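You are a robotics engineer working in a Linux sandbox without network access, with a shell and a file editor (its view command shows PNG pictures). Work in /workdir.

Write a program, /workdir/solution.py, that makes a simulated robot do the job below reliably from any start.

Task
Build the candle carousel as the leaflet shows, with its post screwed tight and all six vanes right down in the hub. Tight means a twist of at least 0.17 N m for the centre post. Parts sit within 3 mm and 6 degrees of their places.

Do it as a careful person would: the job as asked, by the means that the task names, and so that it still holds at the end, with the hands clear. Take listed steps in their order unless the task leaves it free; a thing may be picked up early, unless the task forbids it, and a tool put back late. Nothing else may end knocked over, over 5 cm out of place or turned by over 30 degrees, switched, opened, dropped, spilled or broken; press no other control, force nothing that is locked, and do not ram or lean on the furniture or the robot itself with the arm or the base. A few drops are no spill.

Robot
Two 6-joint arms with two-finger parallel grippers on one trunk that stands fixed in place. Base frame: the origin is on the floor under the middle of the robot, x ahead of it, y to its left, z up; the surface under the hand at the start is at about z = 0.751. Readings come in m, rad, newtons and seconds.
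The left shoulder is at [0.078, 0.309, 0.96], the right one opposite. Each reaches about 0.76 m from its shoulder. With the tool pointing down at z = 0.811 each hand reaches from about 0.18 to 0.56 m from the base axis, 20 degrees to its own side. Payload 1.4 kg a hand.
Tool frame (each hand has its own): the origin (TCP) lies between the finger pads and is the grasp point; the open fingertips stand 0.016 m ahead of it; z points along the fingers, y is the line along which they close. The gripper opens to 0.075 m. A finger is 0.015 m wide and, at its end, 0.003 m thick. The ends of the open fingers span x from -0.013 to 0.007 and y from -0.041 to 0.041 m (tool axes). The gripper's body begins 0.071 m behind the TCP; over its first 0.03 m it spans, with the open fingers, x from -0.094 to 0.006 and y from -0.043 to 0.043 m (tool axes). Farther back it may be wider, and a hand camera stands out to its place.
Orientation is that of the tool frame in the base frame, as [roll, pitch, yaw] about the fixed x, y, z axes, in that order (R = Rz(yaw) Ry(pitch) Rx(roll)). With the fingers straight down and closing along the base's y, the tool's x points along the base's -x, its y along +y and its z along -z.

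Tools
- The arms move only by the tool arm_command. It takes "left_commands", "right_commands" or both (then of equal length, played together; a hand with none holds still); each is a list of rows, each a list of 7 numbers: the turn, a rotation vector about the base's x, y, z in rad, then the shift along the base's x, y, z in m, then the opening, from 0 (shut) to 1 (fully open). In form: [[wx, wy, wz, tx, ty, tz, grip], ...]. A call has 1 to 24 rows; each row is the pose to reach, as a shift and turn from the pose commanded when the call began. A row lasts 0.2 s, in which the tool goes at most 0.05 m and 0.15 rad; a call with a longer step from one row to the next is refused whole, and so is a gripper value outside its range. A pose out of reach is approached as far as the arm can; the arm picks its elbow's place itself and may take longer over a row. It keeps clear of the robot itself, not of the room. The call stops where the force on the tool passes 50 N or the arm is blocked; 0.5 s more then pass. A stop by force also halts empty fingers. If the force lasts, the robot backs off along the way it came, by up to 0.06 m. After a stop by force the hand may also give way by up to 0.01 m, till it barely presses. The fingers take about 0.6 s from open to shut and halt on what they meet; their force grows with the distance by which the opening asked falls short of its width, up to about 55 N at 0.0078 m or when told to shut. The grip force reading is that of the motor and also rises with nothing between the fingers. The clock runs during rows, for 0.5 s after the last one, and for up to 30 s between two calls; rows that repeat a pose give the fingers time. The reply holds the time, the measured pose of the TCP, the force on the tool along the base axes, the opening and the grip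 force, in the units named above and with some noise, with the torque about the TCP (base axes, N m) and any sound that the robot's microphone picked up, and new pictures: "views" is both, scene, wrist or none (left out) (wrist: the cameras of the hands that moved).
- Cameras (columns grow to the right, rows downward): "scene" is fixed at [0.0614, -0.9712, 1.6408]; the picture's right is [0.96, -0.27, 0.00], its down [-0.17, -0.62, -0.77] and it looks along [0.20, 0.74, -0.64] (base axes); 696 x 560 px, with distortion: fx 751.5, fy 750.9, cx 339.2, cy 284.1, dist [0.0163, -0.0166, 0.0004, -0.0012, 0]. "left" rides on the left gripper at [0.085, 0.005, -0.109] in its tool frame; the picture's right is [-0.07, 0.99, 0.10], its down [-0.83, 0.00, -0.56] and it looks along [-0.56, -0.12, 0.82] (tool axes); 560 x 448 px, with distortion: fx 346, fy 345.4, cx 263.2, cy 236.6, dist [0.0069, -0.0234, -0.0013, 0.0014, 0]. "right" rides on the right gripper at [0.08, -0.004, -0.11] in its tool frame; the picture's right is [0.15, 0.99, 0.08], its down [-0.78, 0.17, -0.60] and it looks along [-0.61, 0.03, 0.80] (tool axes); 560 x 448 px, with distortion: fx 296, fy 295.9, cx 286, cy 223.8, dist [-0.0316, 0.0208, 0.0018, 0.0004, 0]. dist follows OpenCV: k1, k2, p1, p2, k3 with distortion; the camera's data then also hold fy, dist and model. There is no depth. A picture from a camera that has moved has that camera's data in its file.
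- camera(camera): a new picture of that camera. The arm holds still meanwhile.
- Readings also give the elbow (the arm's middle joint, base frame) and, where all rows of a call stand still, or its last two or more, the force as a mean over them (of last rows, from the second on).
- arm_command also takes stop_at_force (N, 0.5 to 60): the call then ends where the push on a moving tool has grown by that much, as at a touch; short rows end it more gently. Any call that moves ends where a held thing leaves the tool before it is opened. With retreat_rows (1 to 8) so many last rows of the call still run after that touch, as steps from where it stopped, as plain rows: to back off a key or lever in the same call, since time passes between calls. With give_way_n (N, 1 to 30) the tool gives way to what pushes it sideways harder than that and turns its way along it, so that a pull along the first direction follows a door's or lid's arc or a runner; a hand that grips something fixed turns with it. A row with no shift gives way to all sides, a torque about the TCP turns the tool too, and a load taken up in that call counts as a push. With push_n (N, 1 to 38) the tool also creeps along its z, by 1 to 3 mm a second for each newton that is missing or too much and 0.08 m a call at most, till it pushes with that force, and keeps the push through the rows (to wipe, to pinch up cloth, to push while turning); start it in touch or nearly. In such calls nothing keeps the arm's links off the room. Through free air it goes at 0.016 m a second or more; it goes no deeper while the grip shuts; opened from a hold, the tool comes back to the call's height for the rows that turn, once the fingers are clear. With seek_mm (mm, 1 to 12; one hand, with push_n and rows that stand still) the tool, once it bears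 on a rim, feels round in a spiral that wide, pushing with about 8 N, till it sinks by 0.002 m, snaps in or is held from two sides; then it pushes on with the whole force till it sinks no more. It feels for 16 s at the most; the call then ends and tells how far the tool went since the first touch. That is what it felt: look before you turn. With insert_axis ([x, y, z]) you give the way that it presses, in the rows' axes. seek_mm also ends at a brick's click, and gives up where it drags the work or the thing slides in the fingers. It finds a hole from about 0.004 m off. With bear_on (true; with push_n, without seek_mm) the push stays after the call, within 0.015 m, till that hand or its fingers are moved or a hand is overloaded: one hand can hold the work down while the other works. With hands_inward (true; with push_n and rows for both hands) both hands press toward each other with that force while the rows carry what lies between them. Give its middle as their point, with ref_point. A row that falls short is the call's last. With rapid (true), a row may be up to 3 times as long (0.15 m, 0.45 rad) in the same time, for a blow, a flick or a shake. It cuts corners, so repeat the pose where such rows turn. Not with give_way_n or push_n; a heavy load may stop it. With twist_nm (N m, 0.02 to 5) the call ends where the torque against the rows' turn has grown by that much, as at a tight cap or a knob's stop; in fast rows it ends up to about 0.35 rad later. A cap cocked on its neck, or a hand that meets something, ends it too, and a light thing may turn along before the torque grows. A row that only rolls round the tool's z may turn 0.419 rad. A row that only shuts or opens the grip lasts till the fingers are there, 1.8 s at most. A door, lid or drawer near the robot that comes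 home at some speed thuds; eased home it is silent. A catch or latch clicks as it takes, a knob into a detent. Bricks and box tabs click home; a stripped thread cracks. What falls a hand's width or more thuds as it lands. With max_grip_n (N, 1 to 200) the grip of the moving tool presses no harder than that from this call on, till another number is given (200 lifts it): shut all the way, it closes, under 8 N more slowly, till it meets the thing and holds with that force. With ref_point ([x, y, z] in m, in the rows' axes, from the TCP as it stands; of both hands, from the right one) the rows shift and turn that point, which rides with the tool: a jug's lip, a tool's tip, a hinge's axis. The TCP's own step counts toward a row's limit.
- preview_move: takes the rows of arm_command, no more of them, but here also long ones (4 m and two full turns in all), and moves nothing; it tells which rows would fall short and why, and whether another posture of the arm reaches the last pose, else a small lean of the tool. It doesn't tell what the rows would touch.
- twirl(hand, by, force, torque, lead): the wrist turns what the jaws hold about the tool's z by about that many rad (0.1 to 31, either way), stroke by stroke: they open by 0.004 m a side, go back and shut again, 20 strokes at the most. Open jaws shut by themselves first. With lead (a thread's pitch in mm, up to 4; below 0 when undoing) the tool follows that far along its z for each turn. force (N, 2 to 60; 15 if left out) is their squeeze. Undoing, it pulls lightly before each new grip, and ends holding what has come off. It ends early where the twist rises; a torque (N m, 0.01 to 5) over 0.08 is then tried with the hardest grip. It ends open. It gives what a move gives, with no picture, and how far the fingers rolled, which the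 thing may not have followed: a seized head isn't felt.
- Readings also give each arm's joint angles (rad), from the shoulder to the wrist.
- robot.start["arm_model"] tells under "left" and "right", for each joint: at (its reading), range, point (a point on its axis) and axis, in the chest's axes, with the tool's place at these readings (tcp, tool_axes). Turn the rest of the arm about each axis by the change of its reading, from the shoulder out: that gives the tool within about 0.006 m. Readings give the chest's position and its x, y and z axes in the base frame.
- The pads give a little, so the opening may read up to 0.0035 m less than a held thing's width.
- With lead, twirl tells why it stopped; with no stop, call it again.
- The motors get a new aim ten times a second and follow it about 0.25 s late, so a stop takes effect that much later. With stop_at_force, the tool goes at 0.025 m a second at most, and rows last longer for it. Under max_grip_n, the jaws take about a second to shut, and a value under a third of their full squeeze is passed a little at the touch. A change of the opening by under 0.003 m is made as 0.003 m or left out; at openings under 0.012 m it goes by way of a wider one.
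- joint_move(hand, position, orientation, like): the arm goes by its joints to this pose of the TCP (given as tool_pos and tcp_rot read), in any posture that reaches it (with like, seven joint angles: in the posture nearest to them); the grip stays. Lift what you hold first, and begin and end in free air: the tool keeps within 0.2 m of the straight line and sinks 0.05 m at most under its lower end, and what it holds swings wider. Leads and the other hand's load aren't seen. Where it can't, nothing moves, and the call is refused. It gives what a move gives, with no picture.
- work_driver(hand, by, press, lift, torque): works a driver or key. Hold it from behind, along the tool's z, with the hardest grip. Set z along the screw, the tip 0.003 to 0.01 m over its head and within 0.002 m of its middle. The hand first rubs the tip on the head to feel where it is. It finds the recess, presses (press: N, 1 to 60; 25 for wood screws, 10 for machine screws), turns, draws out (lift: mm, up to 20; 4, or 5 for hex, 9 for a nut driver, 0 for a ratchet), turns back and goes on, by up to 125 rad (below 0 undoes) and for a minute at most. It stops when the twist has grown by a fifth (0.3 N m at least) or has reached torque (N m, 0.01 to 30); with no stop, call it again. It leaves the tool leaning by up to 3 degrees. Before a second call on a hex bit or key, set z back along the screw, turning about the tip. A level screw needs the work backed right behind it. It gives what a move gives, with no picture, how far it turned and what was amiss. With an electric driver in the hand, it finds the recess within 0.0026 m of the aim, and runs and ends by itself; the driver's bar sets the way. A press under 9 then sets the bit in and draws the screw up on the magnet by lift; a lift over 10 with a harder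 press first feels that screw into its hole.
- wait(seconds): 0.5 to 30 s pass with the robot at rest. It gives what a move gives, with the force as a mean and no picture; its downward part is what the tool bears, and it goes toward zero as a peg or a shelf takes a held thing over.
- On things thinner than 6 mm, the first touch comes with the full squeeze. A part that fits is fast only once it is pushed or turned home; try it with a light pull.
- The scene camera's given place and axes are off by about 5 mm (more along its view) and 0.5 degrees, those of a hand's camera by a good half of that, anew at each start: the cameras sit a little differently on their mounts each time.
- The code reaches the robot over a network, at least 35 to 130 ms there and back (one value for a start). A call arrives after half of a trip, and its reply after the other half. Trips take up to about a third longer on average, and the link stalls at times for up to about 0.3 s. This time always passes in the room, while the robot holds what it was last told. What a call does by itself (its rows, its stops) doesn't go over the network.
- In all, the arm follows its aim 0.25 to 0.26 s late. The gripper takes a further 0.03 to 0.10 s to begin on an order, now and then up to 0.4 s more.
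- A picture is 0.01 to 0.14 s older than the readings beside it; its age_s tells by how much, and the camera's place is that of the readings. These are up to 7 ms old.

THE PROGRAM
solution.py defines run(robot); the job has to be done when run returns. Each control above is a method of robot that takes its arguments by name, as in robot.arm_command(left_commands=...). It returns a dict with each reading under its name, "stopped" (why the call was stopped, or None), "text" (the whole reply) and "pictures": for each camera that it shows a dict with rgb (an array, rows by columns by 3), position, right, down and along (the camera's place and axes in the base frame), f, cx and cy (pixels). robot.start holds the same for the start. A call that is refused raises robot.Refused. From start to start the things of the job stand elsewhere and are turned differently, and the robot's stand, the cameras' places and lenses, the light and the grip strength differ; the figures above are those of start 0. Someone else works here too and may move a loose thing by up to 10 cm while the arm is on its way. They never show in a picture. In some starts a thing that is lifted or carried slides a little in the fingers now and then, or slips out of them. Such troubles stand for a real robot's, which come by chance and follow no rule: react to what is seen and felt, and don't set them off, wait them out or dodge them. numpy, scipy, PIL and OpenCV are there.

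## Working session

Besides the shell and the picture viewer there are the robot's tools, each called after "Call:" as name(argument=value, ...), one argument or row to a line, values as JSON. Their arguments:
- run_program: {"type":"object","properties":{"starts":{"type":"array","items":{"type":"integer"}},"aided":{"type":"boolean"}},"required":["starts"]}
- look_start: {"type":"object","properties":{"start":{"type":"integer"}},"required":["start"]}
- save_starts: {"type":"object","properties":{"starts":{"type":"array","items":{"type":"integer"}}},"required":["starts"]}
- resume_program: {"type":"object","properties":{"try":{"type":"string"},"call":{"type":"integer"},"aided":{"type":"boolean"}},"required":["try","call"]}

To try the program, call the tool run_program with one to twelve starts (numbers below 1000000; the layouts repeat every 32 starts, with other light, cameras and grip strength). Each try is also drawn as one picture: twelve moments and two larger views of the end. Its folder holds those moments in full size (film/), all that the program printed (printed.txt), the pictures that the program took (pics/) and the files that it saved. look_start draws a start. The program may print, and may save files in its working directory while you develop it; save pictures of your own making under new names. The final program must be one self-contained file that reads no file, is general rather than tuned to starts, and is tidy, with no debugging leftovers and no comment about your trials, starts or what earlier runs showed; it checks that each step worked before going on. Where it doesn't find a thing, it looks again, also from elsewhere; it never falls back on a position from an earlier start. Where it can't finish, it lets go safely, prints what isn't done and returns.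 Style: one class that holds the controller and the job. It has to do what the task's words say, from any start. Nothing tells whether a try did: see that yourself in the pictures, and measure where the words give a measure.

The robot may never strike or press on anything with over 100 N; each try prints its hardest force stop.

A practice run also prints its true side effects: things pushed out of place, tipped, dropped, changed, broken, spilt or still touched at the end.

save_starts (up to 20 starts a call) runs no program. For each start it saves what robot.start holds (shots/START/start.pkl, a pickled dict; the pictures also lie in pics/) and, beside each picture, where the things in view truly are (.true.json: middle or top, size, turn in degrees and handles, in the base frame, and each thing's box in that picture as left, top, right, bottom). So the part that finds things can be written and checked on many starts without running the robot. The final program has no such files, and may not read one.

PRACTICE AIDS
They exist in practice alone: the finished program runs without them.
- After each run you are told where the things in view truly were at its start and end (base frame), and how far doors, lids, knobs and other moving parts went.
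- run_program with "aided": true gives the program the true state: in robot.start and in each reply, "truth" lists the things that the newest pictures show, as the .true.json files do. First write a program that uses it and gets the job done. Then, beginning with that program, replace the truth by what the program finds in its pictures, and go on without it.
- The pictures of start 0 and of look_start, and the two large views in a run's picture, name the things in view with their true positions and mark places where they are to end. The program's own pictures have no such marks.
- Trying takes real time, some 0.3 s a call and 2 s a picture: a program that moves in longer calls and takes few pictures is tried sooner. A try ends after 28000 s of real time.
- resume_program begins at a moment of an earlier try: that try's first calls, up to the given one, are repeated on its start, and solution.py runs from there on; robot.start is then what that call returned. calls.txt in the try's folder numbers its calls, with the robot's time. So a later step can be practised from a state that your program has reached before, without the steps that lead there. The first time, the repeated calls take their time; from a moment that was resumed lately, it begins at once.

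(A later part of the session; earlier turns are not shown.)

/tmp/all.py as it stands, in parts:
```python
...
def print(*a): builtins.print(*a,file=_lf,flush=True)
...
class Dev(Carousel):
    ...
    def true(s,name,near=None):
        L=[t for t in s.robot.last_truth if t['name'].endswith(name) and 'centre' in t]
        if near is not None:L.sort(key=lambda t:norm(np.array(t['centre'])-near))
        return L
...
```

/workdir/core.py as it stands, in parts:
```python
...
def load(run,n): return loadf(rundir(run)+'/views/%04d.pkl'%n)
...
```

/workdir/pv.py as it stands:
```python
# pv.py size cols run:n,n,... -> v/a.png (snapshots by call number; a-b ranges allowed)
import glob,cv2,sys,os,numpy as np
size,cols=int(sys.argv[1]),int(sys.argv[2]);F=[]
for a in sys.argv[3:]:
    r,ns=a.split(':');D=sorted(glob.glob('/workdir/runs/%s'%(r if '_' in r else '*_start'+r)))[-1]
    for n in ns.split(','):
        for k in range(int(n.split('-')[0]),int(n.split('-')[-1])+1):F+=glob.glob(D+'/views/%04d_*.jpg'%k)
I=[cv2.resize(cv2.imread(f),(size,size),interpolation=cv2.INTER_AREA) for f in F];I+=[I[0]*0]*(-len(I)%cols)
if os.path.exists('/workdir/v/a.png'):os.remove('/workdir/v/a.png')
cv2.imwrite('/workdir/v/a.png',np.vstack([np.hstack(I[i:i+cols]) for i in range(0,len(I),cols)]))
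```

```bash
cd /workdir && ./lr 038_start24 690 722; echo; ./lr 038_start24 1040 1066; echo; ./lr 038_start25 712 739; echo; ./lr 038_start26 885 913; echo; ./lr 038_start28 812 839
```

```text
#692 meas vane h22.2 (-0.3 0.5) (0.1 0.7 0.2) m0.88 0.89 lag(-0.2 -0.5 -0.3) F(1 -0 0) w2.8 P151
#700 meas vane h19.6 (0.3 -0.1) (-0.1 0.1 -0.4) m0.91 0.87 lag(0.3 -0.2 -0.3) F(0 0 0) w2.8 P151
#703 meas vane h16.8 (0.5 -0.3) (-1.8 -2.5 -0.7) m0.92 0.88 lag(1.3 0.3 3.7) F(0 0 2) w2.8 P151
#706 meas vane h16.8 (0.6 -0.3) (-1.8 -2.6 -0.7) m0.92 0.88 lag(1.3 0.3 3.7) F(1 -2 -0) w2.8 P151
#709 meas vane h15.1 (0.0 -0.3) (-2.1 -2.4 0.9) m0.92 0.88 lag(0.3 0.7 14.3) F(-2 2 11) w2.8 P151
#712 meas vane h12.5 (-0.3 -0.4) (-0.9 7.0 0.2) m0.90 0.87 lag(3.1 -0.8 10.4) F(0 0 18) w2.8 P151
#715 meas vane h12.7 (-0.2 -0.5) (-0.3 6.7 -0.3) m0.91 0.85 lag(1.9 -0.1 6.5) F(-1 2 23) w3.2 P151
#721 meas vane h12.4 (-0.3 -0.3) (0.2 6.9 0.1) m0.82 0.89 lag(0.5 0.4 -0.8) F(0 0 -0) w14.0 P151
Setback: the vane doesn't sit right down.
#721 at install

#1041 meas vane h16.9 (0.7 -0.6) (0.5 -4.7 -2.0) m0.81 0.81 lag(0.8 -1.1 2.5) F(-0 0 1) w2.8 P152
#1044 meas vane h14.2 (0.9 0.1) (0.8 -2.3 -0.3) m0.78 0.82 lag(0.4 0.2 12.6) F(-1 2 12) w2.8 P153
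#1047 meas vane h12.0 (0.9 -0.0) (0.9 -1.6 -1.0) m0.75 0.84 lag(0.8 0.6 12.0) F(-0 1 17) w2.8 P153
#1050 meas vane h8.0 (0.4 -0.5) (-0.9 1.8 -2.8) m0.82 0.83 lag(-0.4 -0.8 6.3) F(-1 0 23) w2.8 P154
#1053 meas vane h7.3 (0.4 -0.4) (0.8 1.6 -2.6) m0.89 0.82 lag(-0.9 -0.3 2.2) F(-1 3 27) w2.8 P156
#1056 meas vane h6.4 (0.4 -0.2) (1.5 1.7 -2.1) m0.88 0.80 lag(1.1 -0.2 5.7) F(-2 1 32) w2.8 P158
#1059 meas vane h3.4 (0.3 -0.1) (1.1 1.2 -2.0) m0.87 0.77 lag(0.6 -0.8 2.9) F(-3 0 35) w3.2 P159
#1065 meas vane h1.8 (0.8 -0.6) (-1.5 1.4 0.2) m0.83 0.83 lag(1.1 0.2 -1.0) F(-0 0 -1) w14.0 P159
Setback: the vane doesn't sit right down.
#1065 at install

#714 meas vane h17.2 (0.3 -0.1) (0.4 -4.0 -1.2) m0.93 0.90 lag(1.2 -0.0 3.9) F(-0 -0 2) w3.2 P-93
#717 meas vane h17.1 (0.3 0.1) (0.5 -4.2 -0.7) m0.93 0.88 lag(1.2 0.0 3.8) F(1 -1 2) w3.0 P-93
#720 meas vane h13.6 (0.9 0.0) (0.4 -2.0 0.2) m0.87 0.82 lag(0.8 0.8 11.3) F(-2 0 10) w3.0 P-93
#723 meas vane h5.8 (0.9 0.1) (0.2 -0.7 0.5) m0.84 0.83 lag(-0.5 0.1 4.7) F(-1 0 15) w3.0 P-93
#726 meas vane h5.3 (1.0 0.1) (0.2 -1.1 0.6) m0.87 0.84 lag(-1.6 -0.1 2.0) F(-1 1 21) w3.0 P-93
#729 meas vane h6.2 (0.5 -2.2) (0.3 -0.9 1.1) m0.60 0.86 lag(0.1 0.1 -0.3) F(-2 1 27) w3.0 P-94
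#732 meas vane h6.6 (0.3 -3.3) (0.1 -0.4 0.9) m0.62 0.86 lag(-0.5 -1.7 4.9) F(-4 0 33) w3.0 P-94
#738 meas vane h4.5 (0.7 0.2) (-0.5 0.3 -0.6) m0.87 0.90 lag(1.9 -0.8 -1.1) F(1 -1 1) w13.1 P-95
Setback: the vane doesn't sit right down.
#738 at install

#888 meas vane h17.1 (1.1 -0.2) (-3.1 -1.7 -0.8) m0.83 0.84 lag(-0.1 1.9 4.1) F(-1 -1 1) w2.9 P-42
#891 meas vane h15.6 (1.0 -0.3) (-0.6 -1.8 0.3) m0.85 0.83 lag(-0.1 0.5 14.1) F(-1 -2 11) w2.9 P-42
#894 meas vane h11.6 (0.4 -0.2) (-0.1 -1.4 0.4) m0.81 0.79 lag(-0.3 0.3 10.9) F(-1 -2 17) w2.9 P-43
#897 meas vane h2.1 (-1.2 -0.1) (0.1 -0.7 0.9) m0.89 0.84 lag(-1.8 -1.6 -0.5) F(0 -1 22) w2.9 P-44
#900 meas vane h2.0 (0.0 0.1) (0.4 -0.4 0.6) m0.87 0.84 lag(-0.5 -1.3 -3.2) F(-1 -1 26) w2.9 P-44
#903 meas vane h2.0 (-1.7 -0.1) (-0.0 -0.6 1.0) m0.87 0.84 lag(-0.1 -0.6 1.4) F(-1 -2 33) w2.9 P-45
#906 meas vane h1.9 (-2.2 -0.1) (0.2 -0.3 1.0) m0.89 0.85 lag(-0.0 -1.2 2.0) F(-1 -3 38) w2.9 P-46
#912 meas vane h2.4 (-2.2 -0.1) (0.4 0.1 1.0) m0.80 0.87 lag(0.7 -0.1 0.6) F(-1 0 -0) w13.0 P-46
Setback: the vane doesn't sit right down.
#912 at install

#812 meas vane h20.9 (0.7 0.3) (0.3 -0.2 -0.0) m0.93 0.89 lag(-1.2 -0.6 -0.7) F(0 0 -0) w2.7 P-145
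#815 meas vane h18.6 (0.9 0.8) (0.0 -0.1 0.1) m0.90 0.89 lag(-0.3 0.3 -0.5) F(0 -0 1) w2.7 P-145
#819 meas vane h18.2 (-0.1 -1.2) (0.1 -0.2 0.3) m0.90 0.91 lag(-0.3 0.1 -0.8) F(2 -1 1) w2.7 P-145
#823 meas vane h18.4 (0.3 0.1) (0.2 -0.1 -0.0) m0.90 0.92 lag(-0.1 -0.0 -0.4) F(0 -0 0) w2.7 P-145
#826 meas vane h12.3 (0.2 0.2) (0.4 -1.7 0.9) m0.81 0.89 lag(0.8 0.9 0.6) F(-0 -0 1) w2.7 P-146
#829 meas vane h12.3 (0.2 0.2) (0.5 -1.7 1.4) m0.82 0.89 lag(0.3 0.4 0.6) F(-1 -0 -0) w2.7 P-147
#832 meas vane h0.2 (0.9 0.2) (-0.0 -1.9 1.9) m0.86 0.85 lag(-0.7 1.2 -0.6) F(0 0 7) w2.7 P-148
#838 meas vane h3.8 (5.4 1.2) (1.8 -2.7 1.2) m0.67 0.85 lag(1.2 1.1 0.8) F(0 0 -0) w12.7 P-148
Setback: the vane doesn't sit right down.
#838 at install
```

```bash
cd /workdir && python3 pv.py 330 6 24:711,712,1052,1053,1058,1059 25:725,726,728,729,737,738 26:896,897,905,906,911,912 28:831,832,837,838
```

```text
(no output)
```

View /workdir/v/a.png

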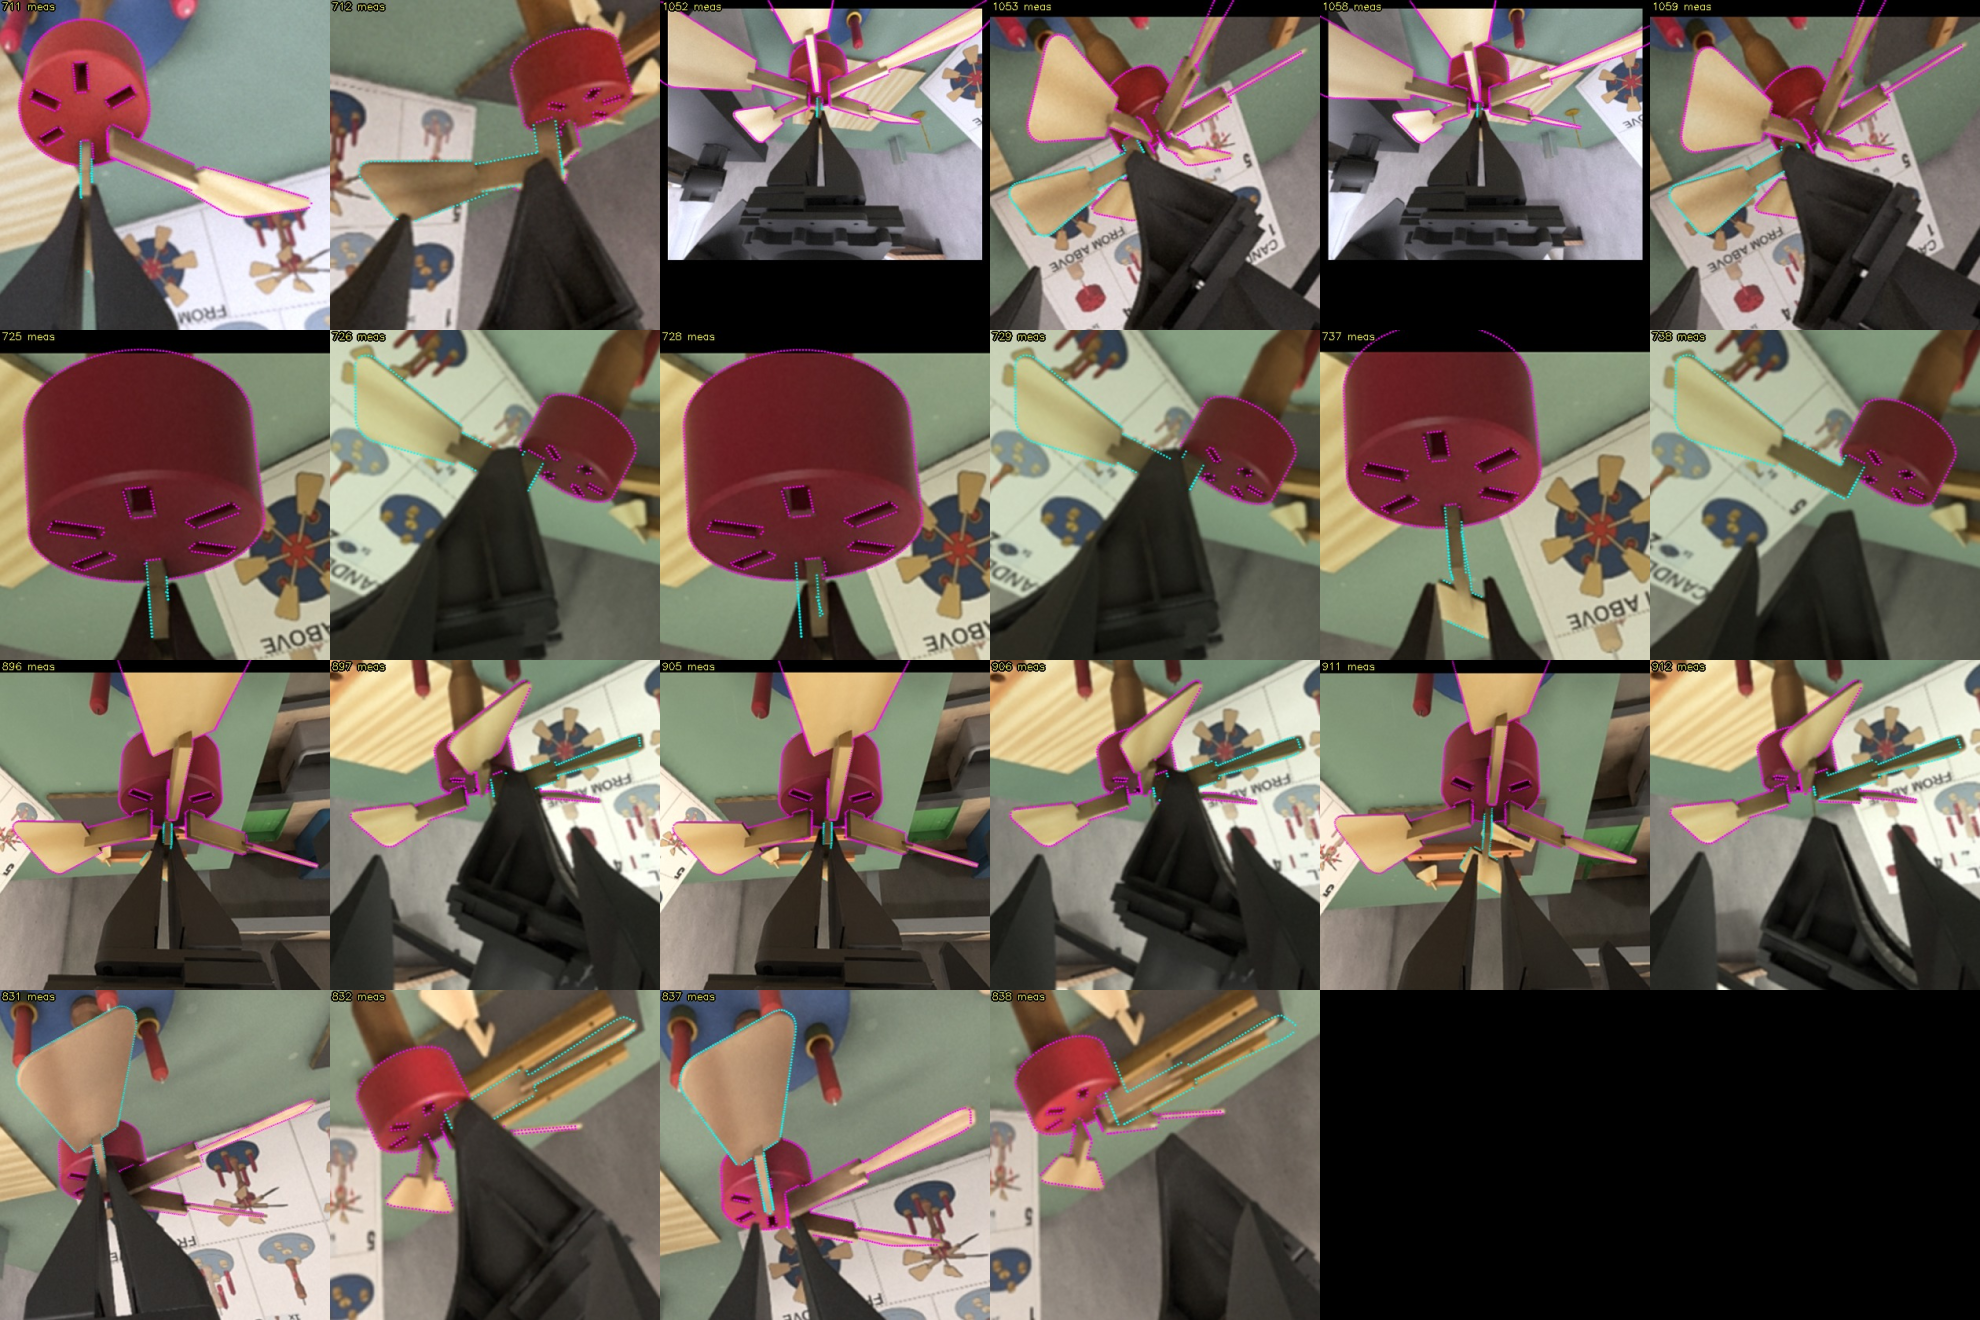

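```bash
cd /workdir && ./lr 038_start28 1045 1140 'meas'; echo; ./lr 038_start30 850 866; ./lr 038_start30 1055 1260; echo; ./lr 038_start26 995 1160 meas
```

```text
#1049 CHECKPOINT install vane
#1051 locate hub (0.8 0.1 0.4)d (3.1 0.3 -0.8)mm m0.91 err(7 -10 -3) tilt 3/3
#1053 locate hub (-0.2 -0.1 -0.2)d (1.3 -0.5 -0.2)mm m0.86 err(8 -11 -4) tilt 4/3
#1056 grasp right hub cost 1.4 r0 w0 lean 23 slack 0.43 lag(-0.3 0.7 -0.4) F(-0 -0 -1) w0.0
#1060 locate hub (-0.6 1.0 -0.9)d (-0.2 0.3 0.5)mm m0.90 err(7 -9 -3) tilt 3/3
#1063 locate vane (0.3 0.4 -0.1)d (1.3 -1.0 2.7)mm m1.00 err(8 -11 -3) tilt 38/37 dyaw -2
#1065 locate vane (0.9 0.1 0.1)d (0.4 -0.1 -0.4)mm m0.99 err(7 -11 -3) tilt 37/37 dyaw -2
#1068 grasp left vane cost 12.5 r2 w11 lean 49 slack 0.62 lag(-0.3 -0.1 1.0) F(-0 1 -0) w28.8
#1069 take lag(0.0 0.0 0.0) F(1 0 0) w10.5
#1069 at install > fetch > pick > take > take > grip > send
#1122 map 6 missing {} edge 0.27 base (0.388 -0.006 0.745) 0.89
 vane (0.49 0.17 0.77) 0.96 err(11 -14 3) tilt 38/37 dyaw -2
#1124 locate vane (2.1 1.3 -0.1)d (3.8 -2.3 -5.9)mm m0.99 err(6 -12 -2) tilt 38/37 dyaw -3
#1127 locate vane (0.1 -0.8 -0.5)d (-1.5 -0.2 -0.8)mm m0.93 err(6 -10 -2) tilt 37/37 dyaw -3
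#1129 locate vane (-0.0 -0.5 0.1)d (-0.8 0.7 -1.7)mm m0.96 err(7 -9 -3) tilt 37/37 dyaw -2
#1132 grasp left vane cost 12.6 r2 w8 lean 31 slack 0.25 lag(-0.1 -0.3 0.6) F(0 -0 -0) w26.0
#1136 held (0.1 -0.0 0.3)d (-0.1 -1.1 0.1)mm m1.00 lag(0.5 1.9 -1.3) F(3 -0 0) w3.0
#1139 held (0.5 -0.0 0.4)d (-0.1 0.0 0.1)mm m0.98 lag(0.7 -0.7 -1.8) F(1 0 2) w3.0

#850 locate vane (-0.1 0.7 0.3)d (-1.2 -0.6 3.1)mm m0.98 err(19 -11 -1) tilt 2/2 dyaw -2
#852 locate vane (0.1 0.1 -0.3)d (1.2 1.0 0.2)mm m0.95 err(19 -13 -0) tilt 2/2 dyaw -3
#857 grasp left vane cost 4.7 r0 w4 lean 38 slack 0.21 lag(-0.5 0.3 0.4) F(-0 -1 0) w22.0
#861 held (-0.4 -0.4 -0.3)d (-1.9 -1.3 0.6)mm m0.97 lag(-2.0 0.5 -3.7) F(2 0 1) w3.2
#861 seat 3 cost 2.0
#863 held (0.1 0.1 -0.0)d (-0.0 -0.0 0.1)mm m0.88 lag(-2.2 2.4 -3.7) F(2 -0 -1) w3.2
#864 locate hub (-0.0 0.0 0.0)d (0.0 0.0 0.0)mm m0.11 err(7 -12 -3) tilt 3/3
Setback: the hub isn't where it was seen.
#864 at install > start_part > bring_over > locate > locate
#1059 meas vane h-0.2 (0.5 0.1) (0.6 0.9 -0.7) m0.87 0.81 lag(0.2 0.1 0.6) F(0 0 0) w14.0 P-19
#1061 CHECKPOINT install vane
Setback: no hand can take hold of the vane.
#1061 at install > fetch > pick > reach_for > reach_for
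#1096 map 6 missing {} edge 0.35 base (0.465 0.090 0.755) 0.90
 vane (0.70 0.46 0.78) 0.98 err(20 -17 -4) tilt 35/33 dyaw -2
Setback: no hand can take hold of the vane.
#1096 at install > fetch > pick > reach_for > reach_for
#1131 map 6 missing {} edge 0.35 base (0.465 0.085 0.754) 0.89
 vane (0.70 0.47 0.78) 0.95 err(22 -15 -4) tilt 35/33 dyaw -1
Setback: no hand can take hold of the vane.
#1131 at install > fetch > pick > reach_for > reach_for
#1166 map 6 missing {} edge 0.35 base (0.463 0.088 0.755) 0.75
 vane (0.71 0.47 0.78) 0.96 err(22 -15 -4) tilt 35/33 dyaw -1
#1168 locate hub (-0.4 -0.2 -0.4)d (2.3 -2.4 0.5)mm m0.74 err(7 -14 -4) tilt 4/3
#1170 locate hub (0.2 0.1 0.1)d (-0.1 -0.1 0.4)mm m0.72 err(7 -14 -4) tilt 3/3
#1172 grasp left hub cost 1.2 r0 w0 lean 23 slack 0.44 lag(0.4 0.3 -1.4) F(0 0 1) w0.0
#1176 locate hub (-0.5 1.7 -8.1)d (-1.1 0.0 0.3)mm m0.79 err(8 -12 -4) tilt 3/3
#1179 locate hub (-0.7 -1.1 0.4)d (1.8 -2.5 -0.8)mm m0.81 err(8 -14 -4) tilt 4/3
#1181 locate hub (0.6 -0.4 0.0)d (0.4 -0.1 -0.2)mm m0.71 err(8 -15 -4) tilt 4/3
#1183 grasp left hub cost 1.2 r0 w0 lean 23 slack 0.50 lag(-0.4 -0.1 -1.0) F(0 0 2) w0.0
#1187 locate hub (0.6 -0.0 -3.8)d (-1.1 0.5 1.0)mm m0.77 err(9 -11 -4) tilt 3/3
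#1190 locate vane (0.6 0.1 0.5)d (-1.0 -1.5 2.6)mm m0.94 err(22 -15 -1) tilt 35/33 dyaw -1
#1192 locate vane (0.8 0.3 0.3)d (0.3 0.0 0.1)mm m0.92 err(22 -15 -2) tilt 34/33 dyaw -1
Setback: the fingers don't get round the vane.
#1202 at install > fetch > pick > reach_for > reach_for
#1245 map 6 missing {} edge 0.35 base (0.465 0.089 0.756) 0.87
 vane (0.71 0.46 0.78) 0.75 err(21 -19 -1) tilt 34/33 dyaw -2
#1247 locate vane (-1.0 0.1 0.6)d (-3.5 0.5 -0.5)mm m0.93 err(23 -16 -1) tilt 35/33 dyaw -2
#1249 locate vane (0.3 -0.4 -3.5)d (1.4 -1.3 1.6)mm m0.64 err(20 -17 2) tilt 34/33 dyaw -4
Setback: the fingers don't get round the vane.
#1259 at install > fetch > pick > reach_for > reach_for
#1259 END real 2692 cpu 246 {'post': 1, 'candle': 4, 'hub': 1, 'vane': 5}

#997 held (0.5 0.1 0.5)d (0.4 -0.3 0.2)mm m0.91 lag(-1.0 0.2 -1.5) F(0 0 0) w44.3
#999 locate vane (-0.2 1.2 -4.7)d (1.5 2.8 3.1)mm m0.71 err(4 -1 -1) tilt 103/102 dyaw -1
#1001 locate vane (-0.6 -1.4 2.9)d (2.4 -4.1 -2.5)mm m0.99 err(7 0 0) tilt 102/102 dyaw -0
#1003 locate vane (0.0 -0.0 0.0)d (0.0 0.0 -0.0)mm m0.28 err(7 0 0) tilt 102/102 dyaw -0
Setback: the vane isn't where it was seen.
#1003 at install > fetch > hand_over > reach_for > reach_for > locate > locate
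#1034 held (0.1 -0.1 -0.3)d (0.1 -0.0 0.0)mm m0.87 lag(-0.2 -0.9 -1.8) F(1 0 0) w44.3
#1036 locate vane (-0.3 -0.2 -0.7)d (0.6 2.7 2.7)mm m0.94 err(5 -2 -3) tilt 102/102 dyaw 1
#1038 locate vane (0.1 0.0 -0.1)d (0.8 -0.0 -0.1)mm m0.91 err(6 -2 -4) tilt 102/102 dyaw 1
#1041 grasp right vane cost 5.5 r1 w4 lean 82 slack 0.55 lag(-0.4 0.6 -0.5) F(0 -0 -1) w21.8
#1046 held (-0.2 -0.0 0.0)d (0.0 0.5 -0.1)mm m0.92 lag(0.5 0.9 -1.6) F(-1 0 0) w3.2
#1050 held (-0.3 0.2 -0.4)d (0.3 0.4 0.0)mm m0.94 lag(-0.4 0.9 -0.4) F(0 0 1) w3.2
#1053 locate vane (-0.6 -0.5 0.1)d (-3.9 0.2 2.3)mm m0.97 err(4 -1 -1) tilt 90/89 dyaw -1
#1055 locate vane (-0.2 -0.4 0.0)d (0.5 -0.1 -0.0)mm m0.96 err(4 -1 -1) tilt 90/89 dyaw -0
#1057 grasp left vane cost 3.1 r0 w4 lean 23 slack 0.42 lag(-0.2 -0.3 -1.6) F(-0 1 1) w22.3
#1062 held (-0.5 -0.1 0.5)d (0.3 0.4 0.0)mm m0.94 lag(0.5 -0.4 -0.5) F(0 1 -1) w3.2
#1062 seat 2 cost 3.1
#1065 held (0.2 0.1 -0.0)d (0.2 0.1 0.3)mm m0.90 lag(0.3 -0.0 1.6) F(-1 0 -0) w3.2
#1066 locate hub (-0.2 0.1 -0.5)d (0.1 0.9 0.1)mm m0.85 err(7 -0 -3) tilt 3/3
#1104 CHECKPOINT install vane
#1106 locate vane (-0.8 0.4 0.8)d (-6.2 -8.1 2.1)mm m0.93 err(0 2 3) tilt 34/33 dyaw 1
#1108 locate vane (1.1 1.2 -1.3)d (11.2 0.9 -3.5)mm m0.98 err(7 -5 -4) tilt 34/33 dyaw -1
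#1110 locate vane (-0.2 -0.7 0.3)d (-6.0 0.2 1.3)mm m0.79 err(3 -1 -1) tilt 34/33 dyaw -0
Setback: the fingers don't get round the vane.
#1119 at install > fetch > pick > reach_for > reach_for
```

View /workdir/runs/038_start30/film.png

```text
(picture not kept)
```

```bash
cd /workdir && export OMP_NUM_THREADS=1 && cat gp.py && python3 gp.py 038_start30 1096 vane; python3 pv.py 400 4 30:864,1190,1192,1249 26:1003,1106,1108,1110 28:1065
```

```text
from core import *
def named_blocks(s,arm):
    B=[('table',block((-1,-2,0),(2,2,s.table))),('trunk',column(0.06,0,2,(-0.04,0))),('chest',block((-0.1,-0.48,0),(0.155,0.48,arm.shoulder[2]-0.085))),('sh',column(0.06,0,arm.shoulder[2]+0.1,arm.shoulder))]
    B+=[('fence%d'%i,b) for i,b in enumerate(s.fences)]
    for j,t in enumerate(s.things): B+=[('%s%d.%d'%(t.kind,j,i),b) for i,b in enumerate(placed(t.blocks,t.T))]
    return B+[('other',b) for i,b in enumerate(s.arm_blocks(s.other(arm),s.aim(s.other(arm))))]
def why(s,p):
    print(p.kind,s.things.index(p),fm(middle(p),3),'rpy',fm(Rotation.from_matrix(p.T[:3,:3]).as_euler('xyz')/DEG,0))
    for i,(arm,t,g) in enumerate(s.offers(s.arms,[p])):
        B=named_blocks(s,arm);P=np.array([p.T@g.T,p.T@g.T@shift(-HOVER*Z),shift(LIFT*Z)@p.T@g.T]);sl=s.joints(arm,P)[1].min(0);K=np.flatnonzero((sl>.03)&np.isfinite(g.costs))
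        if not len(K):continue
        R=np.array([s.clearance(arm,P[j,K],g.opening,loaded=False) for j in range(3)])
        o=[]
        for k in np.argsort(-R.min(0))[:2]:
            j=R[:,k].argmin();r=[s.clearance(arm,P[j,K[k]][None],g.opening,loaded=False,blocks=[b])[0] for n,b in B]
            o.append('y%d l%d c%.1f %.1f %s@%d'%(g.yaw[K[k]],g.lean[K[k]],g.costs[K[k]],R[j,k]*1e3,B[np.argmin(r)][0],j))
        print('  ',arm.side,i%len(s.grasps[p.kind]),o)
if __name__=='__main__':
    s,V,TR=state(sys.argv[1],sys.argv[2]);reshape(s);t=time.time();O=s.offers(s.arms,s.loose(sys.argv[3])[:1]);print(time.time()-t,[int((g.costs<2*RELAY).sum()) for a,p,g in O])
    for p in s.loose(sys.argv[3]):why(s,p)
0.2254176139831543 [6, 0, 0, 3, 12, 21, 6, 0, 0, 0, 0, 0, 0, 1, 0, 0, 39, 32, 36, 24, 0, 0, 0, 0, 0, 0]
vane 5 (0.703 0.464 0.778) rpy (-32 15 -115)
   left 2 ['y180 l15 c9.0 -11.0 vane board4.1@0', 'y180 l7 c9.0 -11.6 vane board4.1@0']
   left 3 ['y180 l52 c8.0 -43.9 table@0', 'y180 l60 c8.0 -63.3 table@0']
   left 4 ['y180 l0 c8.0 -39.9 vane board4.1@0', 'y180 l7 c8.0 -40.5 vane board4.1@0']
   left 5 ['y180 l-15 c4.0 -23.8 vane board4.1@0', 'y180 l-7 c4.0 -27.9 table@0']
   left 9 ['y180 l-180 c11.0 -98.3 table@1', 'y180 l172 c11.0 -102.3 table@1']
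   left 11 ['y180 l-180 c11.0 -25.2 vane board4.1@0', 'y0 l-150 c11.0 -25.7 table@0']
   left 12 ['y180 l22 c11.0 -6.3 vane board4.1@0', 'y180 l15 c11.0 -6.6 vane board4.1@0']
```

View /workdir/v/a.png

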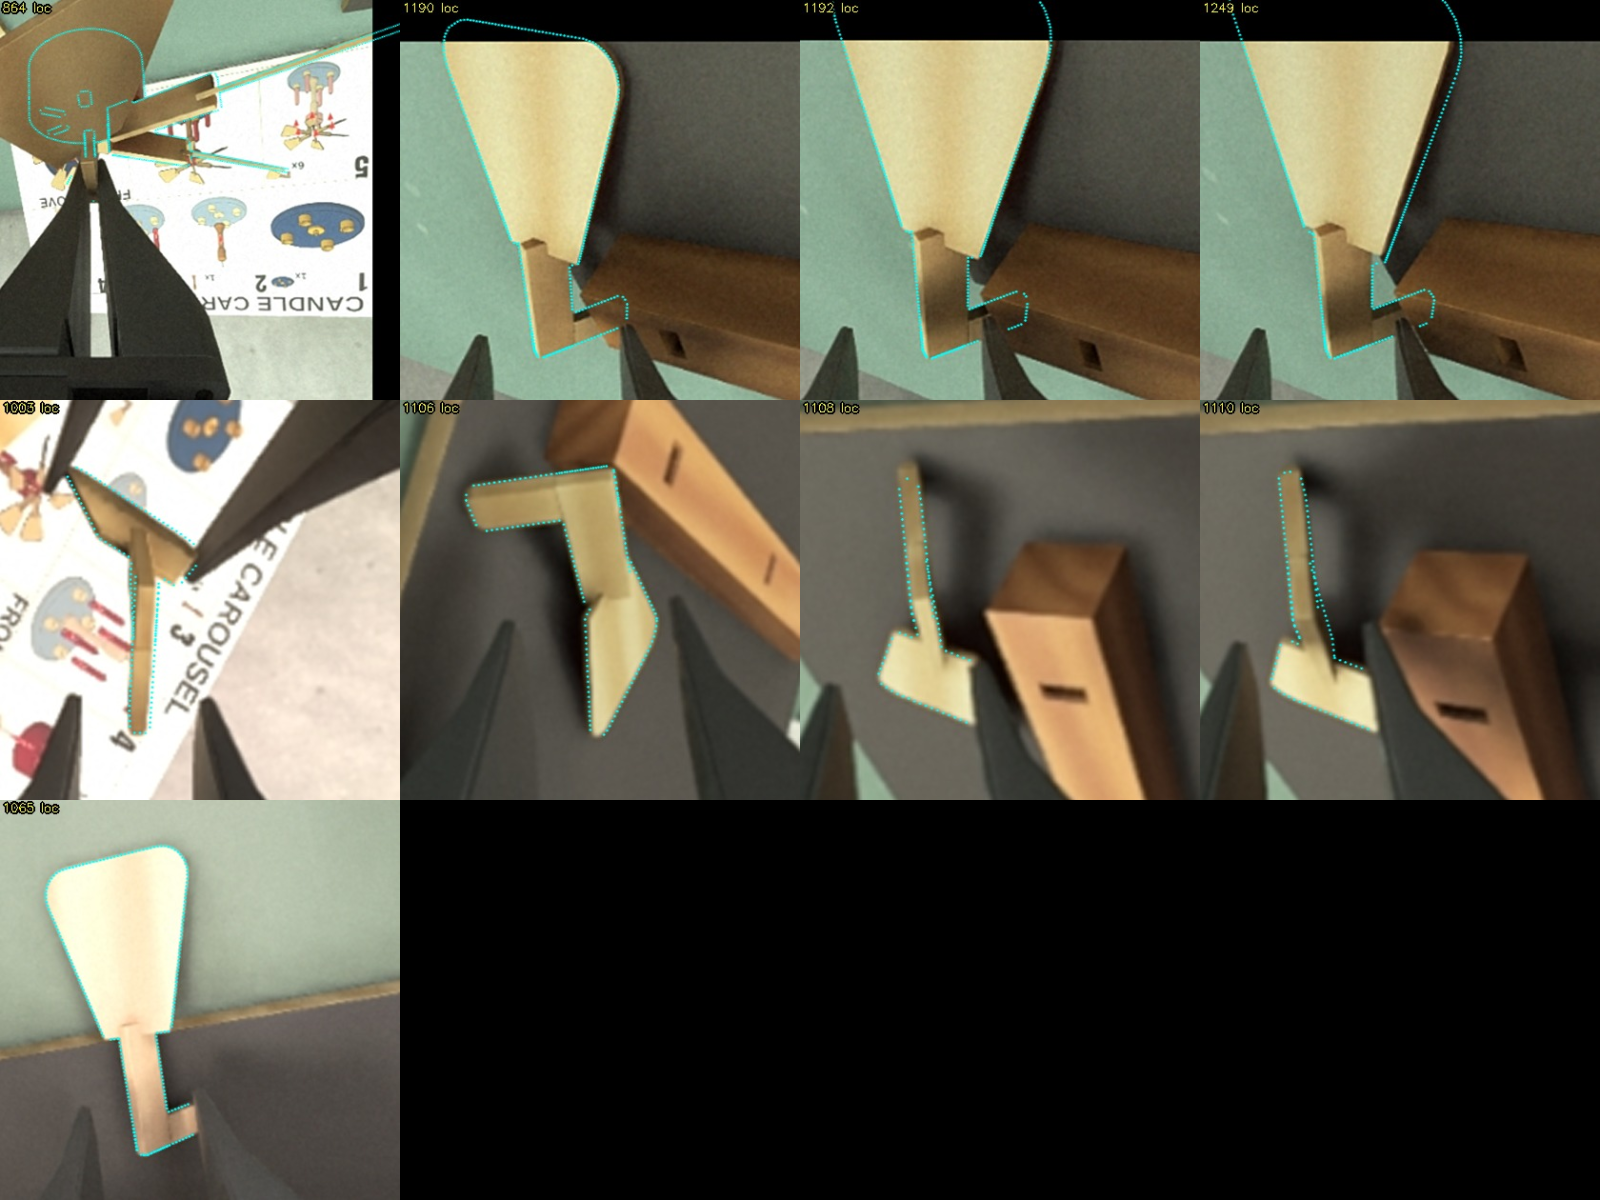

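```bash
cd /workdir && cat src/b_shapes.py src/d_room.py
```

```text
# ---------------------------------------------------------------- shapes

BASE_R, BASE_TOP, WASHER_TOP, STUD_TOP = 70, 16.6, 20.2, 28.6
CUP_FLOOR, CUP_TOP, CUP_R, CUP_BORE = 17.6, 31.25, 9.7, 7.2
CUPS = 48.05 * unit(np.array([[1., 1, 0], [-1, 1, 0], [-1, -1, 0], [1, -1, 0]]))
POST_R, POST_TOP, PIN_TOP = 11, 120.9, 145.8
CANDLE_R, CANDLE_TOP = 5.82, 68.8
HUB_R, HUB_TOP, SLOT_R, SLOT_DEPTH = 24, 24.1, 15.35, 15.8
STEM_HALF, TAB_DEPTH, BLADE_END = 5.9, 23.4, 81.7
BOARDS = {"vane board": [((-120, -129.5, 0), (120, 129.5, 5), "slate"), ((-110, -102, 5), (-87, 102, 30), "pale"),
                         ((7, -102, 5), (30, 102, 30), "pale")],
          "post board": [((-120, -129.5, 0), (120, 129.5, 10.5), "pale"), ((-94, -97, 10.5), (94, -60, 27), "brown")]}
LEAFLET_SHEET = pose(54.4 * DEG * X, -0.0965 * Y)


def ring(radius, z, centre=(0, 0), count=32):
    a = np.arange(count) * 2 * np.pi / count
    return np.c_[centre[0] + radius * np.cos(a), centre[1] + radius * np.sin(a), np.full(count, z)]


def lathe(*profile, centre=(0, 0), count=32):
    return np.vstack([ring(radius, z, centre, count) for radius, z in profile])


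def make_shape(pieces, marks=(), scale=MM):
    """A shape from convex pieces (corners, stuff) and flat marks on them (corners, stuff, sign).

    A mark's sign is 1 where the stuff lies inside it and -1 where it lies around it.
    """
    items = [Record(corners=c * scale, stuff=stuff, sign=1) for c, stuff in pieces]
    for item in items:
        item.planes = np.unique(ConvexHull(item.corners).equations.round(6), axis=0)
        item.centre = (item.corners.min(0) + item.corners.max(0)) / 2
        item.radius = norm(item.corners - item.centre, axis=1).max()
    return Record(pieces=items, marks=[Record(corners=c * scale, stuff=s, sign=g) for c, s, g in marks])


def part_shapes(scale):
    """The shapes of the carousel's parts at this scale (metres per nominal millimetre)."""
    cups = [(lathe((CUP_R, BASE_TOP), (CUP_R, CUP_TOP), centre=c), "brass") for c in CUPS]
    rims = [(ring(r, CUP_TOP, c), "brass", sign) for c in CUPS for r, sign in ((CUP_R, 1), (CUP_BORE, -1))]
    disc = lathe((BASE_R, 2.9), (BASE_R, 11.8), (65, 16.3), count=72)
    washer = lathe((12.75, BASE_TOP), (12.75, WASHER_TOP))
    post = [(lathe((12.95, 0), (12.95, 7.8), (10.5, 11.3)), "brown"),
            (lathe((10.5, 11.3), (6.85, 27.7)), "brown"),
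            (lathe((6.85, 27.7), (6.72, 75.6)), "brown"),
            (lathe((6.72, 75.6), (POST_R, 88.2), (POST_R, POST_TOP - 3), (7, POST_TOP)), "brown"),
            (lathe((1.5, POST_TOP), (1.5, PIN_TOP), count=8), None)]
    candle = lathe((5.3, 0), (CANDLE_R, 1.8), (CANDLE_R, CANDLE_TOP - 2.4), (4.1, CANDLE_TOP), count=24)
    hub = lathe((HUB_R - .8, 0), (HUB_R, .8), (HUB_R, HUB_TOP - .8), (HUB_R - .8, HUB_TOP), count=60)
    slot = grid([SLOT_R - 5.25, SLOT_R + 5.25], [-2.33, 2.33], [HUB_TOP])
    slots = [(apply(pose(k * 60 * DEG * Z), slot), "dark", 1) for k in range(6)]
    corner = np.linspace(104.6, 0, 7) * DEG
    half = np.vstack([[31.1, 10.2], np.c_[BLADE_END - 7.4 + 7.4 * np.cos(corner), 13.75 + 7.4 * np.sin(corner)]])
    blade = np.array([[x, y * side, z] for x, y in half for side in (-1, 1) for z in (-0.7, 0.7)])
    vane = [apply(pose(30 * DEG * X), blade), grid([-4.6, 36], [-1.9, 1.9], [-STEM_HALF, STEM_HALF]),
            grid([-4.6, 4.6], [-1.9, 1.9], [-TAB_DEPTH, STEM_HALF])]
    sheet = apply(LEAFLET_SHEET, grid([-0.21, 0.21], [0, 0.326], [-0.002, 0]))
    return {"base": make_shape([(disc, "blue"), (washer, "brass")] + cups, rims, scale),
            "post": make_shape(post, (), scale),
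            "candle": make_shape([(candle, "red")], (), scale),
            "hub": make_shape([(hub, "ruddy")], slots, scale),
            "vane": make_shape([(corners, "pale") for corners in vane], (), scale),
            "leaflet": make_shape([(sheet, "white")], (), 1.0),
            **{kind: make_shape([(grid(*zip(low, high)), stuff) for low, high, stuff in boxes], (), scale)
               for kind, boxes in BOARDS.items()}}


def joined(shape, part, T):
    """The shape with a part added at T."""
    pieces = make_shape([(apply(T, piece.corners), piece.stuff) for piece in part.pieces], (), 1.0).pieces
    return Record(pieces=shape.pieces + pieces, marks=shape.marks)


def gripper_shape(opening):
    """Fingers and body of a gripper, in its tool frame."""
    cuts = np.array([[[5.3, 0, 16], [5.3, 2.6, 16], [-6.7, 0, 16], [-6.7, 2.6, 16]],
                     [[4.8, 0, -11], [4.8, 8.4, -11], [-29.5, .5, -11], [-29.5, 8.4, -11]],
                     [[6.2, 3, -58], [6.2, 26.2, -58], [-80, 6.4, -58], [-80, 26.2, -58]]]) + Y * opening / MM / 2
    fingers = [(cuts[k:k + 2].reshape(-1, 3) * [1, side, 1], "dark") for k in (0, 1) for side in (-1, 1)]
    wide = max(45, opening / MM / 2 + 30)
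    return make_shape(fingers + [(grid([-95, 9], [-wide, wide], [-92, -57]), None),
                                 (grid([-72, -16], [-28, 28], [-200, -92]), None)])


# ---------------------------------------------------------------- clearance

def block(low, high, round_=0.0, T=np.eye(4), scale=1.0):
    """A box between two corners in the frame T, its upright edges rounded."""
    low, high = np.array(low) * scale, np.array(high) * scale
    return Record(T=T @ shift((low + high) / 2), half=(high - low) / 2, round=round_ * scale)


def column(radius, low, high, centre=(0, 0), scale=1.0):
    x, y = centre[:2]
    return block((x - radius, y - radius, low), (x + radius, y + radius, high), radius, scale=scale)


def part_blocks(scale):
    """The parts as obstacles."""
    base = [column(BASE_R, 0, BASE_TOP, scale=scale)] + [column(CUP_R, 0, CUP_TOP, cup, scale) for cup in CUPS]
    post = [column(*size, scale=scale) for size in ((13, 0, 14), (7, 14, 78), (POST_R, 78, POST_TOP), (2, 0, PIN_TOP))]
    boards = {kind: [block(low, high, scale=scale) for low, high, _ in boxes] for kind, boxes in BOARDS.items()}
    return {"base": base, "post": post, **boards,
            "leaflet": [block((-0.215, 0, -0.2), (0.215, 0.335, 0.004), T=LEAFLET_SHEET)],
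            "candle": [column(CANDLE_R, 0, CANDLE_TOP + 6, scale=scale)],
            "hub": [column(HUB_R, 0, HUB_TOP, scale=scale)],
            "vane": [block((-5, -2, -STEM_HALF), (36, 2, STEM_HALF), scale=scale),
                     block((-5, -2, -TAB_DEPTH), (5, 2, 0), scale=scale),
                     block((31, -15, -1), (55, 15, 1), T=pose(30 * DEG * X), scale=scale),
                     block((50, -21, -1), (BLADE_END, 21, 1), 7, pose(30 * DEG * X), scale)]}


def placed(blocks, T):
    return [Record(T=T @ b.T, half=b.half, round=b.round) for b in blocks]


def distance(blocks, points, far=0.06):
    """Distance of each point from the nearest block, up to far."""
    flat = points.reshape(-1, 3)
    columns = np.ascontiguousarray(flat.T)
    result = np.full(len(flat), far)
    for b in blocks:
        span = abs(b.T[:3, :3]) @ b.half + far
        near = np.flatnonzero(abs(columns[2] - b.T[2, 3]) < span[2])
        for axis in (1, 0):
            near = near[abs(columns[axis, near] - b.T[axis, 3]) < span[axis]]
        p = abs((flat[near] - b.T[:3, 3]) @ b.T[:3, :3]) - b.half + [b.round, b.round, 0]
        side = np.hypot(*np.maximum(p[:, :2], 0).T) + np.minimum(np.maximum(p[:, 0], p[:, 1]), 0) - b.round
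        d = np.hypot(np.maximum(side, 0), np.maximum(p[:, 2], 0)) + np.minimum(np.maximum(side, p[:, 2]), 0)
        result[near] = np.minimum(result[near], d)
    return result.reshape(points.shape[:-1])


def block_dots(blocks, pitch=0.012):
    """Points that fill the blocks."""
    dots = []
    for b in blocks:
        p = grid(*[np.linspace(-h, h, int(2 * h / pitch) + 2) for h in b.half])
        core = p[:, :2].clip(b.round - b.half[:2], b.half[:2] - b.round)
        p[:, :2] = core + unit(p[:, :2] - core) * np.minimum(norm(p[:, :2] - core, axis=1), b.round)[:, None]
        dots.append(apply(b.T, p))
    return np.vstack(dots)


def hand_blocks(opening):
    """Gripper and camera as an obstacle, in the tool frame."""
    wide = opening / 2
    return [block((-.03, -wide - .009, -.02), (.006, wide + .009, .016)),
            block((-.095, -wide - .028, -.092), (.008, wide + .028, -.02)),
            block((-.08, -.045, -.2), (0, .045, -.06)), block((0, -.025, -.145), (.115, .025, -.098))]


def hand_balls(opening, camera):
    """Gripper and camera as balls (x, y, z, radius) in the tool frame; the fingertips need less room than the rest."""
    cuts = ((16, -6.7, 2.8, 2), (8, -13.5, 4.4, 3), (0, -20, 6, 4), (-11, -29.5, 8.4, 4),
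            (-25, -44, 14, 5), (-40, -64, 20, 6), (-55, -94, 26, 7))
    fingers = [[x, side * (opening / MM / 2 + y), z, min(-2.5 - z / 4, 0)] for z, back, thick, count in cuts
               for x in np.linspace(back, 5.5, count) for y in (0, thick) for side in (-1, 1)]
    body = [[x, y, -77, 16] for x in (-82, -56, -31, -6) for y in (-30, 0, 30)]
    body += [[-44, 0, z, 32] for z in (-110, -140, -170)]
    lens = apply(camera, [0, 0, -0.014])
    rod = np.c_[np.linspace([-0.016, 0, -0.12], lens, 7), [0.007] * 6 + [0.021]]
    return np.vstack([np.array(fingers + body) * MM, rod])
```

```bash
cd /workdir && export OMP_NUM_THREADS=1 && ./lr 038_start30 865 930 | head -30; grep -n "LIES\b" -A4 src/e_search.py | head -20; python3 - <<'EOF'
import json,glob,numpy as np
for s in list(range(32))+[40,56,36,68]:
    V={}
    for f in glob.glob('/workdir/shots/%d/**/*.true.json'%s,recursive=True):
        d=json.load(open(f));d=d if isinstance(d,list) else d.get('things',d)
        for t in d:
            if isinstance(t,dict) and t.get('name','').endswith('wooden vane') and t['tilt']>8:V[tuple(t['centre'])]=t
    print(s,['(%.2f %.2f) d%.2f y%d t%d'%(c[0],c[1],np.hypot(c[0]-.078,c[1]-.309),t['yaw'],t['tilt']) for c,t in V.items()])
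EOF
```

```text
#883 seat 3 cost 2.0
#885 held (0.0 -0.0 -0.0)d (0.0 0.0 0.0)mm m0.86 lag(0.3 0.6 -2.0) F(1 -0 1) w3.2
#886 locate hub (1.2 -0.4 1.4)d (2.8 1.3 -0.6)mm m0.86 err(10 -13 -5) tilt 3/3
#889 meas vane h30.9 (1.0 -1.4) (0.6 -0.8 -1.1) m0.84 0.85 lag(0.3 0.7 -2.0) F(1 0 0) w3.2 P42
#893 meas vane h22.0 (1.7 0.2) (-0.7 -0.5 0.7) m0.86 0.87 lag(-1.4 0.2 -0.9) F(0 -1 0) w3.2 P42
#898 meas vane h20.5 (0.3 -0.7) (-0.2 -0.3 0.3) m0.86 0.89 lag(0.2 0.2 0.2) F(-0 -1 -0) w3.2 P42
#901 meas vane h20.7 (0.2 -0.7) (-0.2 -0.3 0.4) m0.87 0.90 lag(0.4 0.0 0.4) F(0 0 1) w3.2 P42
#904 meas vane h20.6 (0.3 0.3) (0.0 -0.3 0.1) m0.86 0.90 lag(0.0 -0.3 0.3) F(2 0 2) w3.2 P42
#907 meas vane h17.6 (0.2 0.2) (0.1 -2.3 -0.1) m0.91 0.90 lag(0.4 0.3 4.9) F(-1 -0 4) w3.2 P42
#910 meas vane h17.5 (0.2 0.1) (0.1 -2.4 -0.2) m0.92 0.90 lag(0.5 0.4 4.6) F(-0 0 3) w3.2 P42
#913 meas vane h13.3 (-0.4 -0.1) (1.0 -1.4 -0.2) m0.94 0.87 lag(-1.7 0.6 12.2) F(-4 2 12) w3.2 P43
#916 meas vane h3.8 (-0.3 0.0) (0.4 -0.0 -0.1) m0.92 0.84 lag(-1.2 1.6 3.1) F(-3 1 16) w3.2 P43
#919 meas vane h-0.3 (0.0 -0.2) (0.2 -0.1 -0.5) m0.94 0.85 lag(-2.4 1.5 -5.8) F(0 -0 21) w3.2 P43
#925 meas vane h-0.1 (-0.0 -0.1) (0.2 0.2 -0.6) m0.93 0.86 lag(0.1 -0.1 0.2) F(1 0 0) w13.3 P45
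#927 CHECKPOINT install vane
#929 locate hub (-0.1 -0.5 -0.6)d (0.5 -1.9 -2.1)mm m0.92 err(8 -14 -4) tilt 4/3
8:LIES = {"post": [(0, 0), (91, 0)], "candle": [(0, 0), (90, 0)], "hub": [(0, 0), (90, 0), (180, 0)],
9-        "vane": [(-30, 14), (-90, -12), (138, 0), (100, -10), (-30, -5), (-90, -30), (-90, 8)]}
10-
11-
12-def from_above(view, image, z):
0 ['(0.27 0.30) d0.19 y-68 t31', '(0.54 0.33) d0.46 y5 t37']
1 ['(0.52 0.14) d0.47 y56 t31']
2 ['(0.46 0.34) d0.38 y73 t33']
3 []
4 ['(0.31 0.48) d0.29 y-16 t31', '(0.30 0.32) d0.22 y139 t90', '(0.46 0.34) d0.38 y-98 t37', '(0.56 0.39) d0.49 y-105 t33']
5 ['(0.28 0.42) d0.23 y-152 t33']
6 []
7 ['(0.34 0.37) d0.27 y11 t31', '(0.48 0.35) d0.40 y-168 t90', '(0.59 0.24) d0.52 y-113 t33']
8 ['(0.72 0.48) d0.67 y-100 t137', '(0.42 0.35) d0.34 y-40 t31']
9 ['(0.35 0.30) d0.27 y0 t31', '(0.45 0.10) d0.42 y-97 t37', '(0.57 0.12) d0.52 y-168 t33']
10 ['(0.51 0.14) d0.46 y-60 t33']
11 []
12 []
13 ['(0.60 0.44) d0.54 y-42 t90', '(0.31 0.30) d0.23 y-7 t31', '(0.44 0.26) d0.36 y72 t31']
14 ['(0.28 0.15) d0.26 y-46 t31', '(0.43 0.14) d0.39 y-35 t33']
15 ['(0.42 0.29) d0.34 y-62 t31']
16 ['(0.34 0.45) d0.29 y47 t19']
17 ['(0.34 0.38) d0.27 y23 t31', '(0.59 0.35) d0.52 y-39 t42']
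18 ['(0.47 0.42) d0.40 y-164 t30', '(0.43 0.27) d0.36 y-111 t90']
19 ['(0.57 0.10) d0.54 y75 t31']
20 ['(0.43 0.52) d0.41 y153 t33', '(0.45 0.34) d0.37 y67 t31']
21 ['(0.46 0.05) d0.46 y-90 t37']
22 ['(0.41 0.53) d0.40 y161 t37']
23 ['(0.45 0.24) d0.37 y145 t43', '(0.71 0.23) d0.64 y78 t18', '(0.54 0.06) d0.52 y-118 t41']
24 ['(0.43 0.24) d0.36 y-93 t37']
25 ['(0.51 0.37) d0.43 y83 t63', '(0.51 0.24) d0.44 y68 t33']
26 ['(0.38 0.46) d0.34 y22 t31', '(0.42 0.34) d0.34 y-32 t33']
27 ['(0.34 0.45) d0.30 y135 t37']
28 ['(0.47 0.19) d0.41 y-116 t37']
29 []
30 ['(0.68 0.48) d0.63 y-113 t33']
31 ['(0.31 0.38) d0.24 y-51 t31', '(0.29 0.26) d0.22 y-34 t31', '(0.42 0.22) d0.35 y-47 t90']
40 ['(0.74 0.48) d0.68 y-106 t137', '(0.41 0.35) d0.34 y-41 t31']
56 ['(0.45 0.24) d0.37 y-103 t37']
36 ['(0.32 0.48) d0.29 y-15 t31', '(0.30 0.32) d0.22 y137 t90', '(0.46 0.34) d0.38 y-101 t38', '(0.57 0.39) d0.50 y-104 t90']
68 ['(0.31 0.48) d0.29 y-19 t31', '(0.30 0.31) d0.22 y133 t94', '(0.46 0.35) d0.38 y-90 t36', '(0.56 0.39) d0.49 y-105 t33']
```

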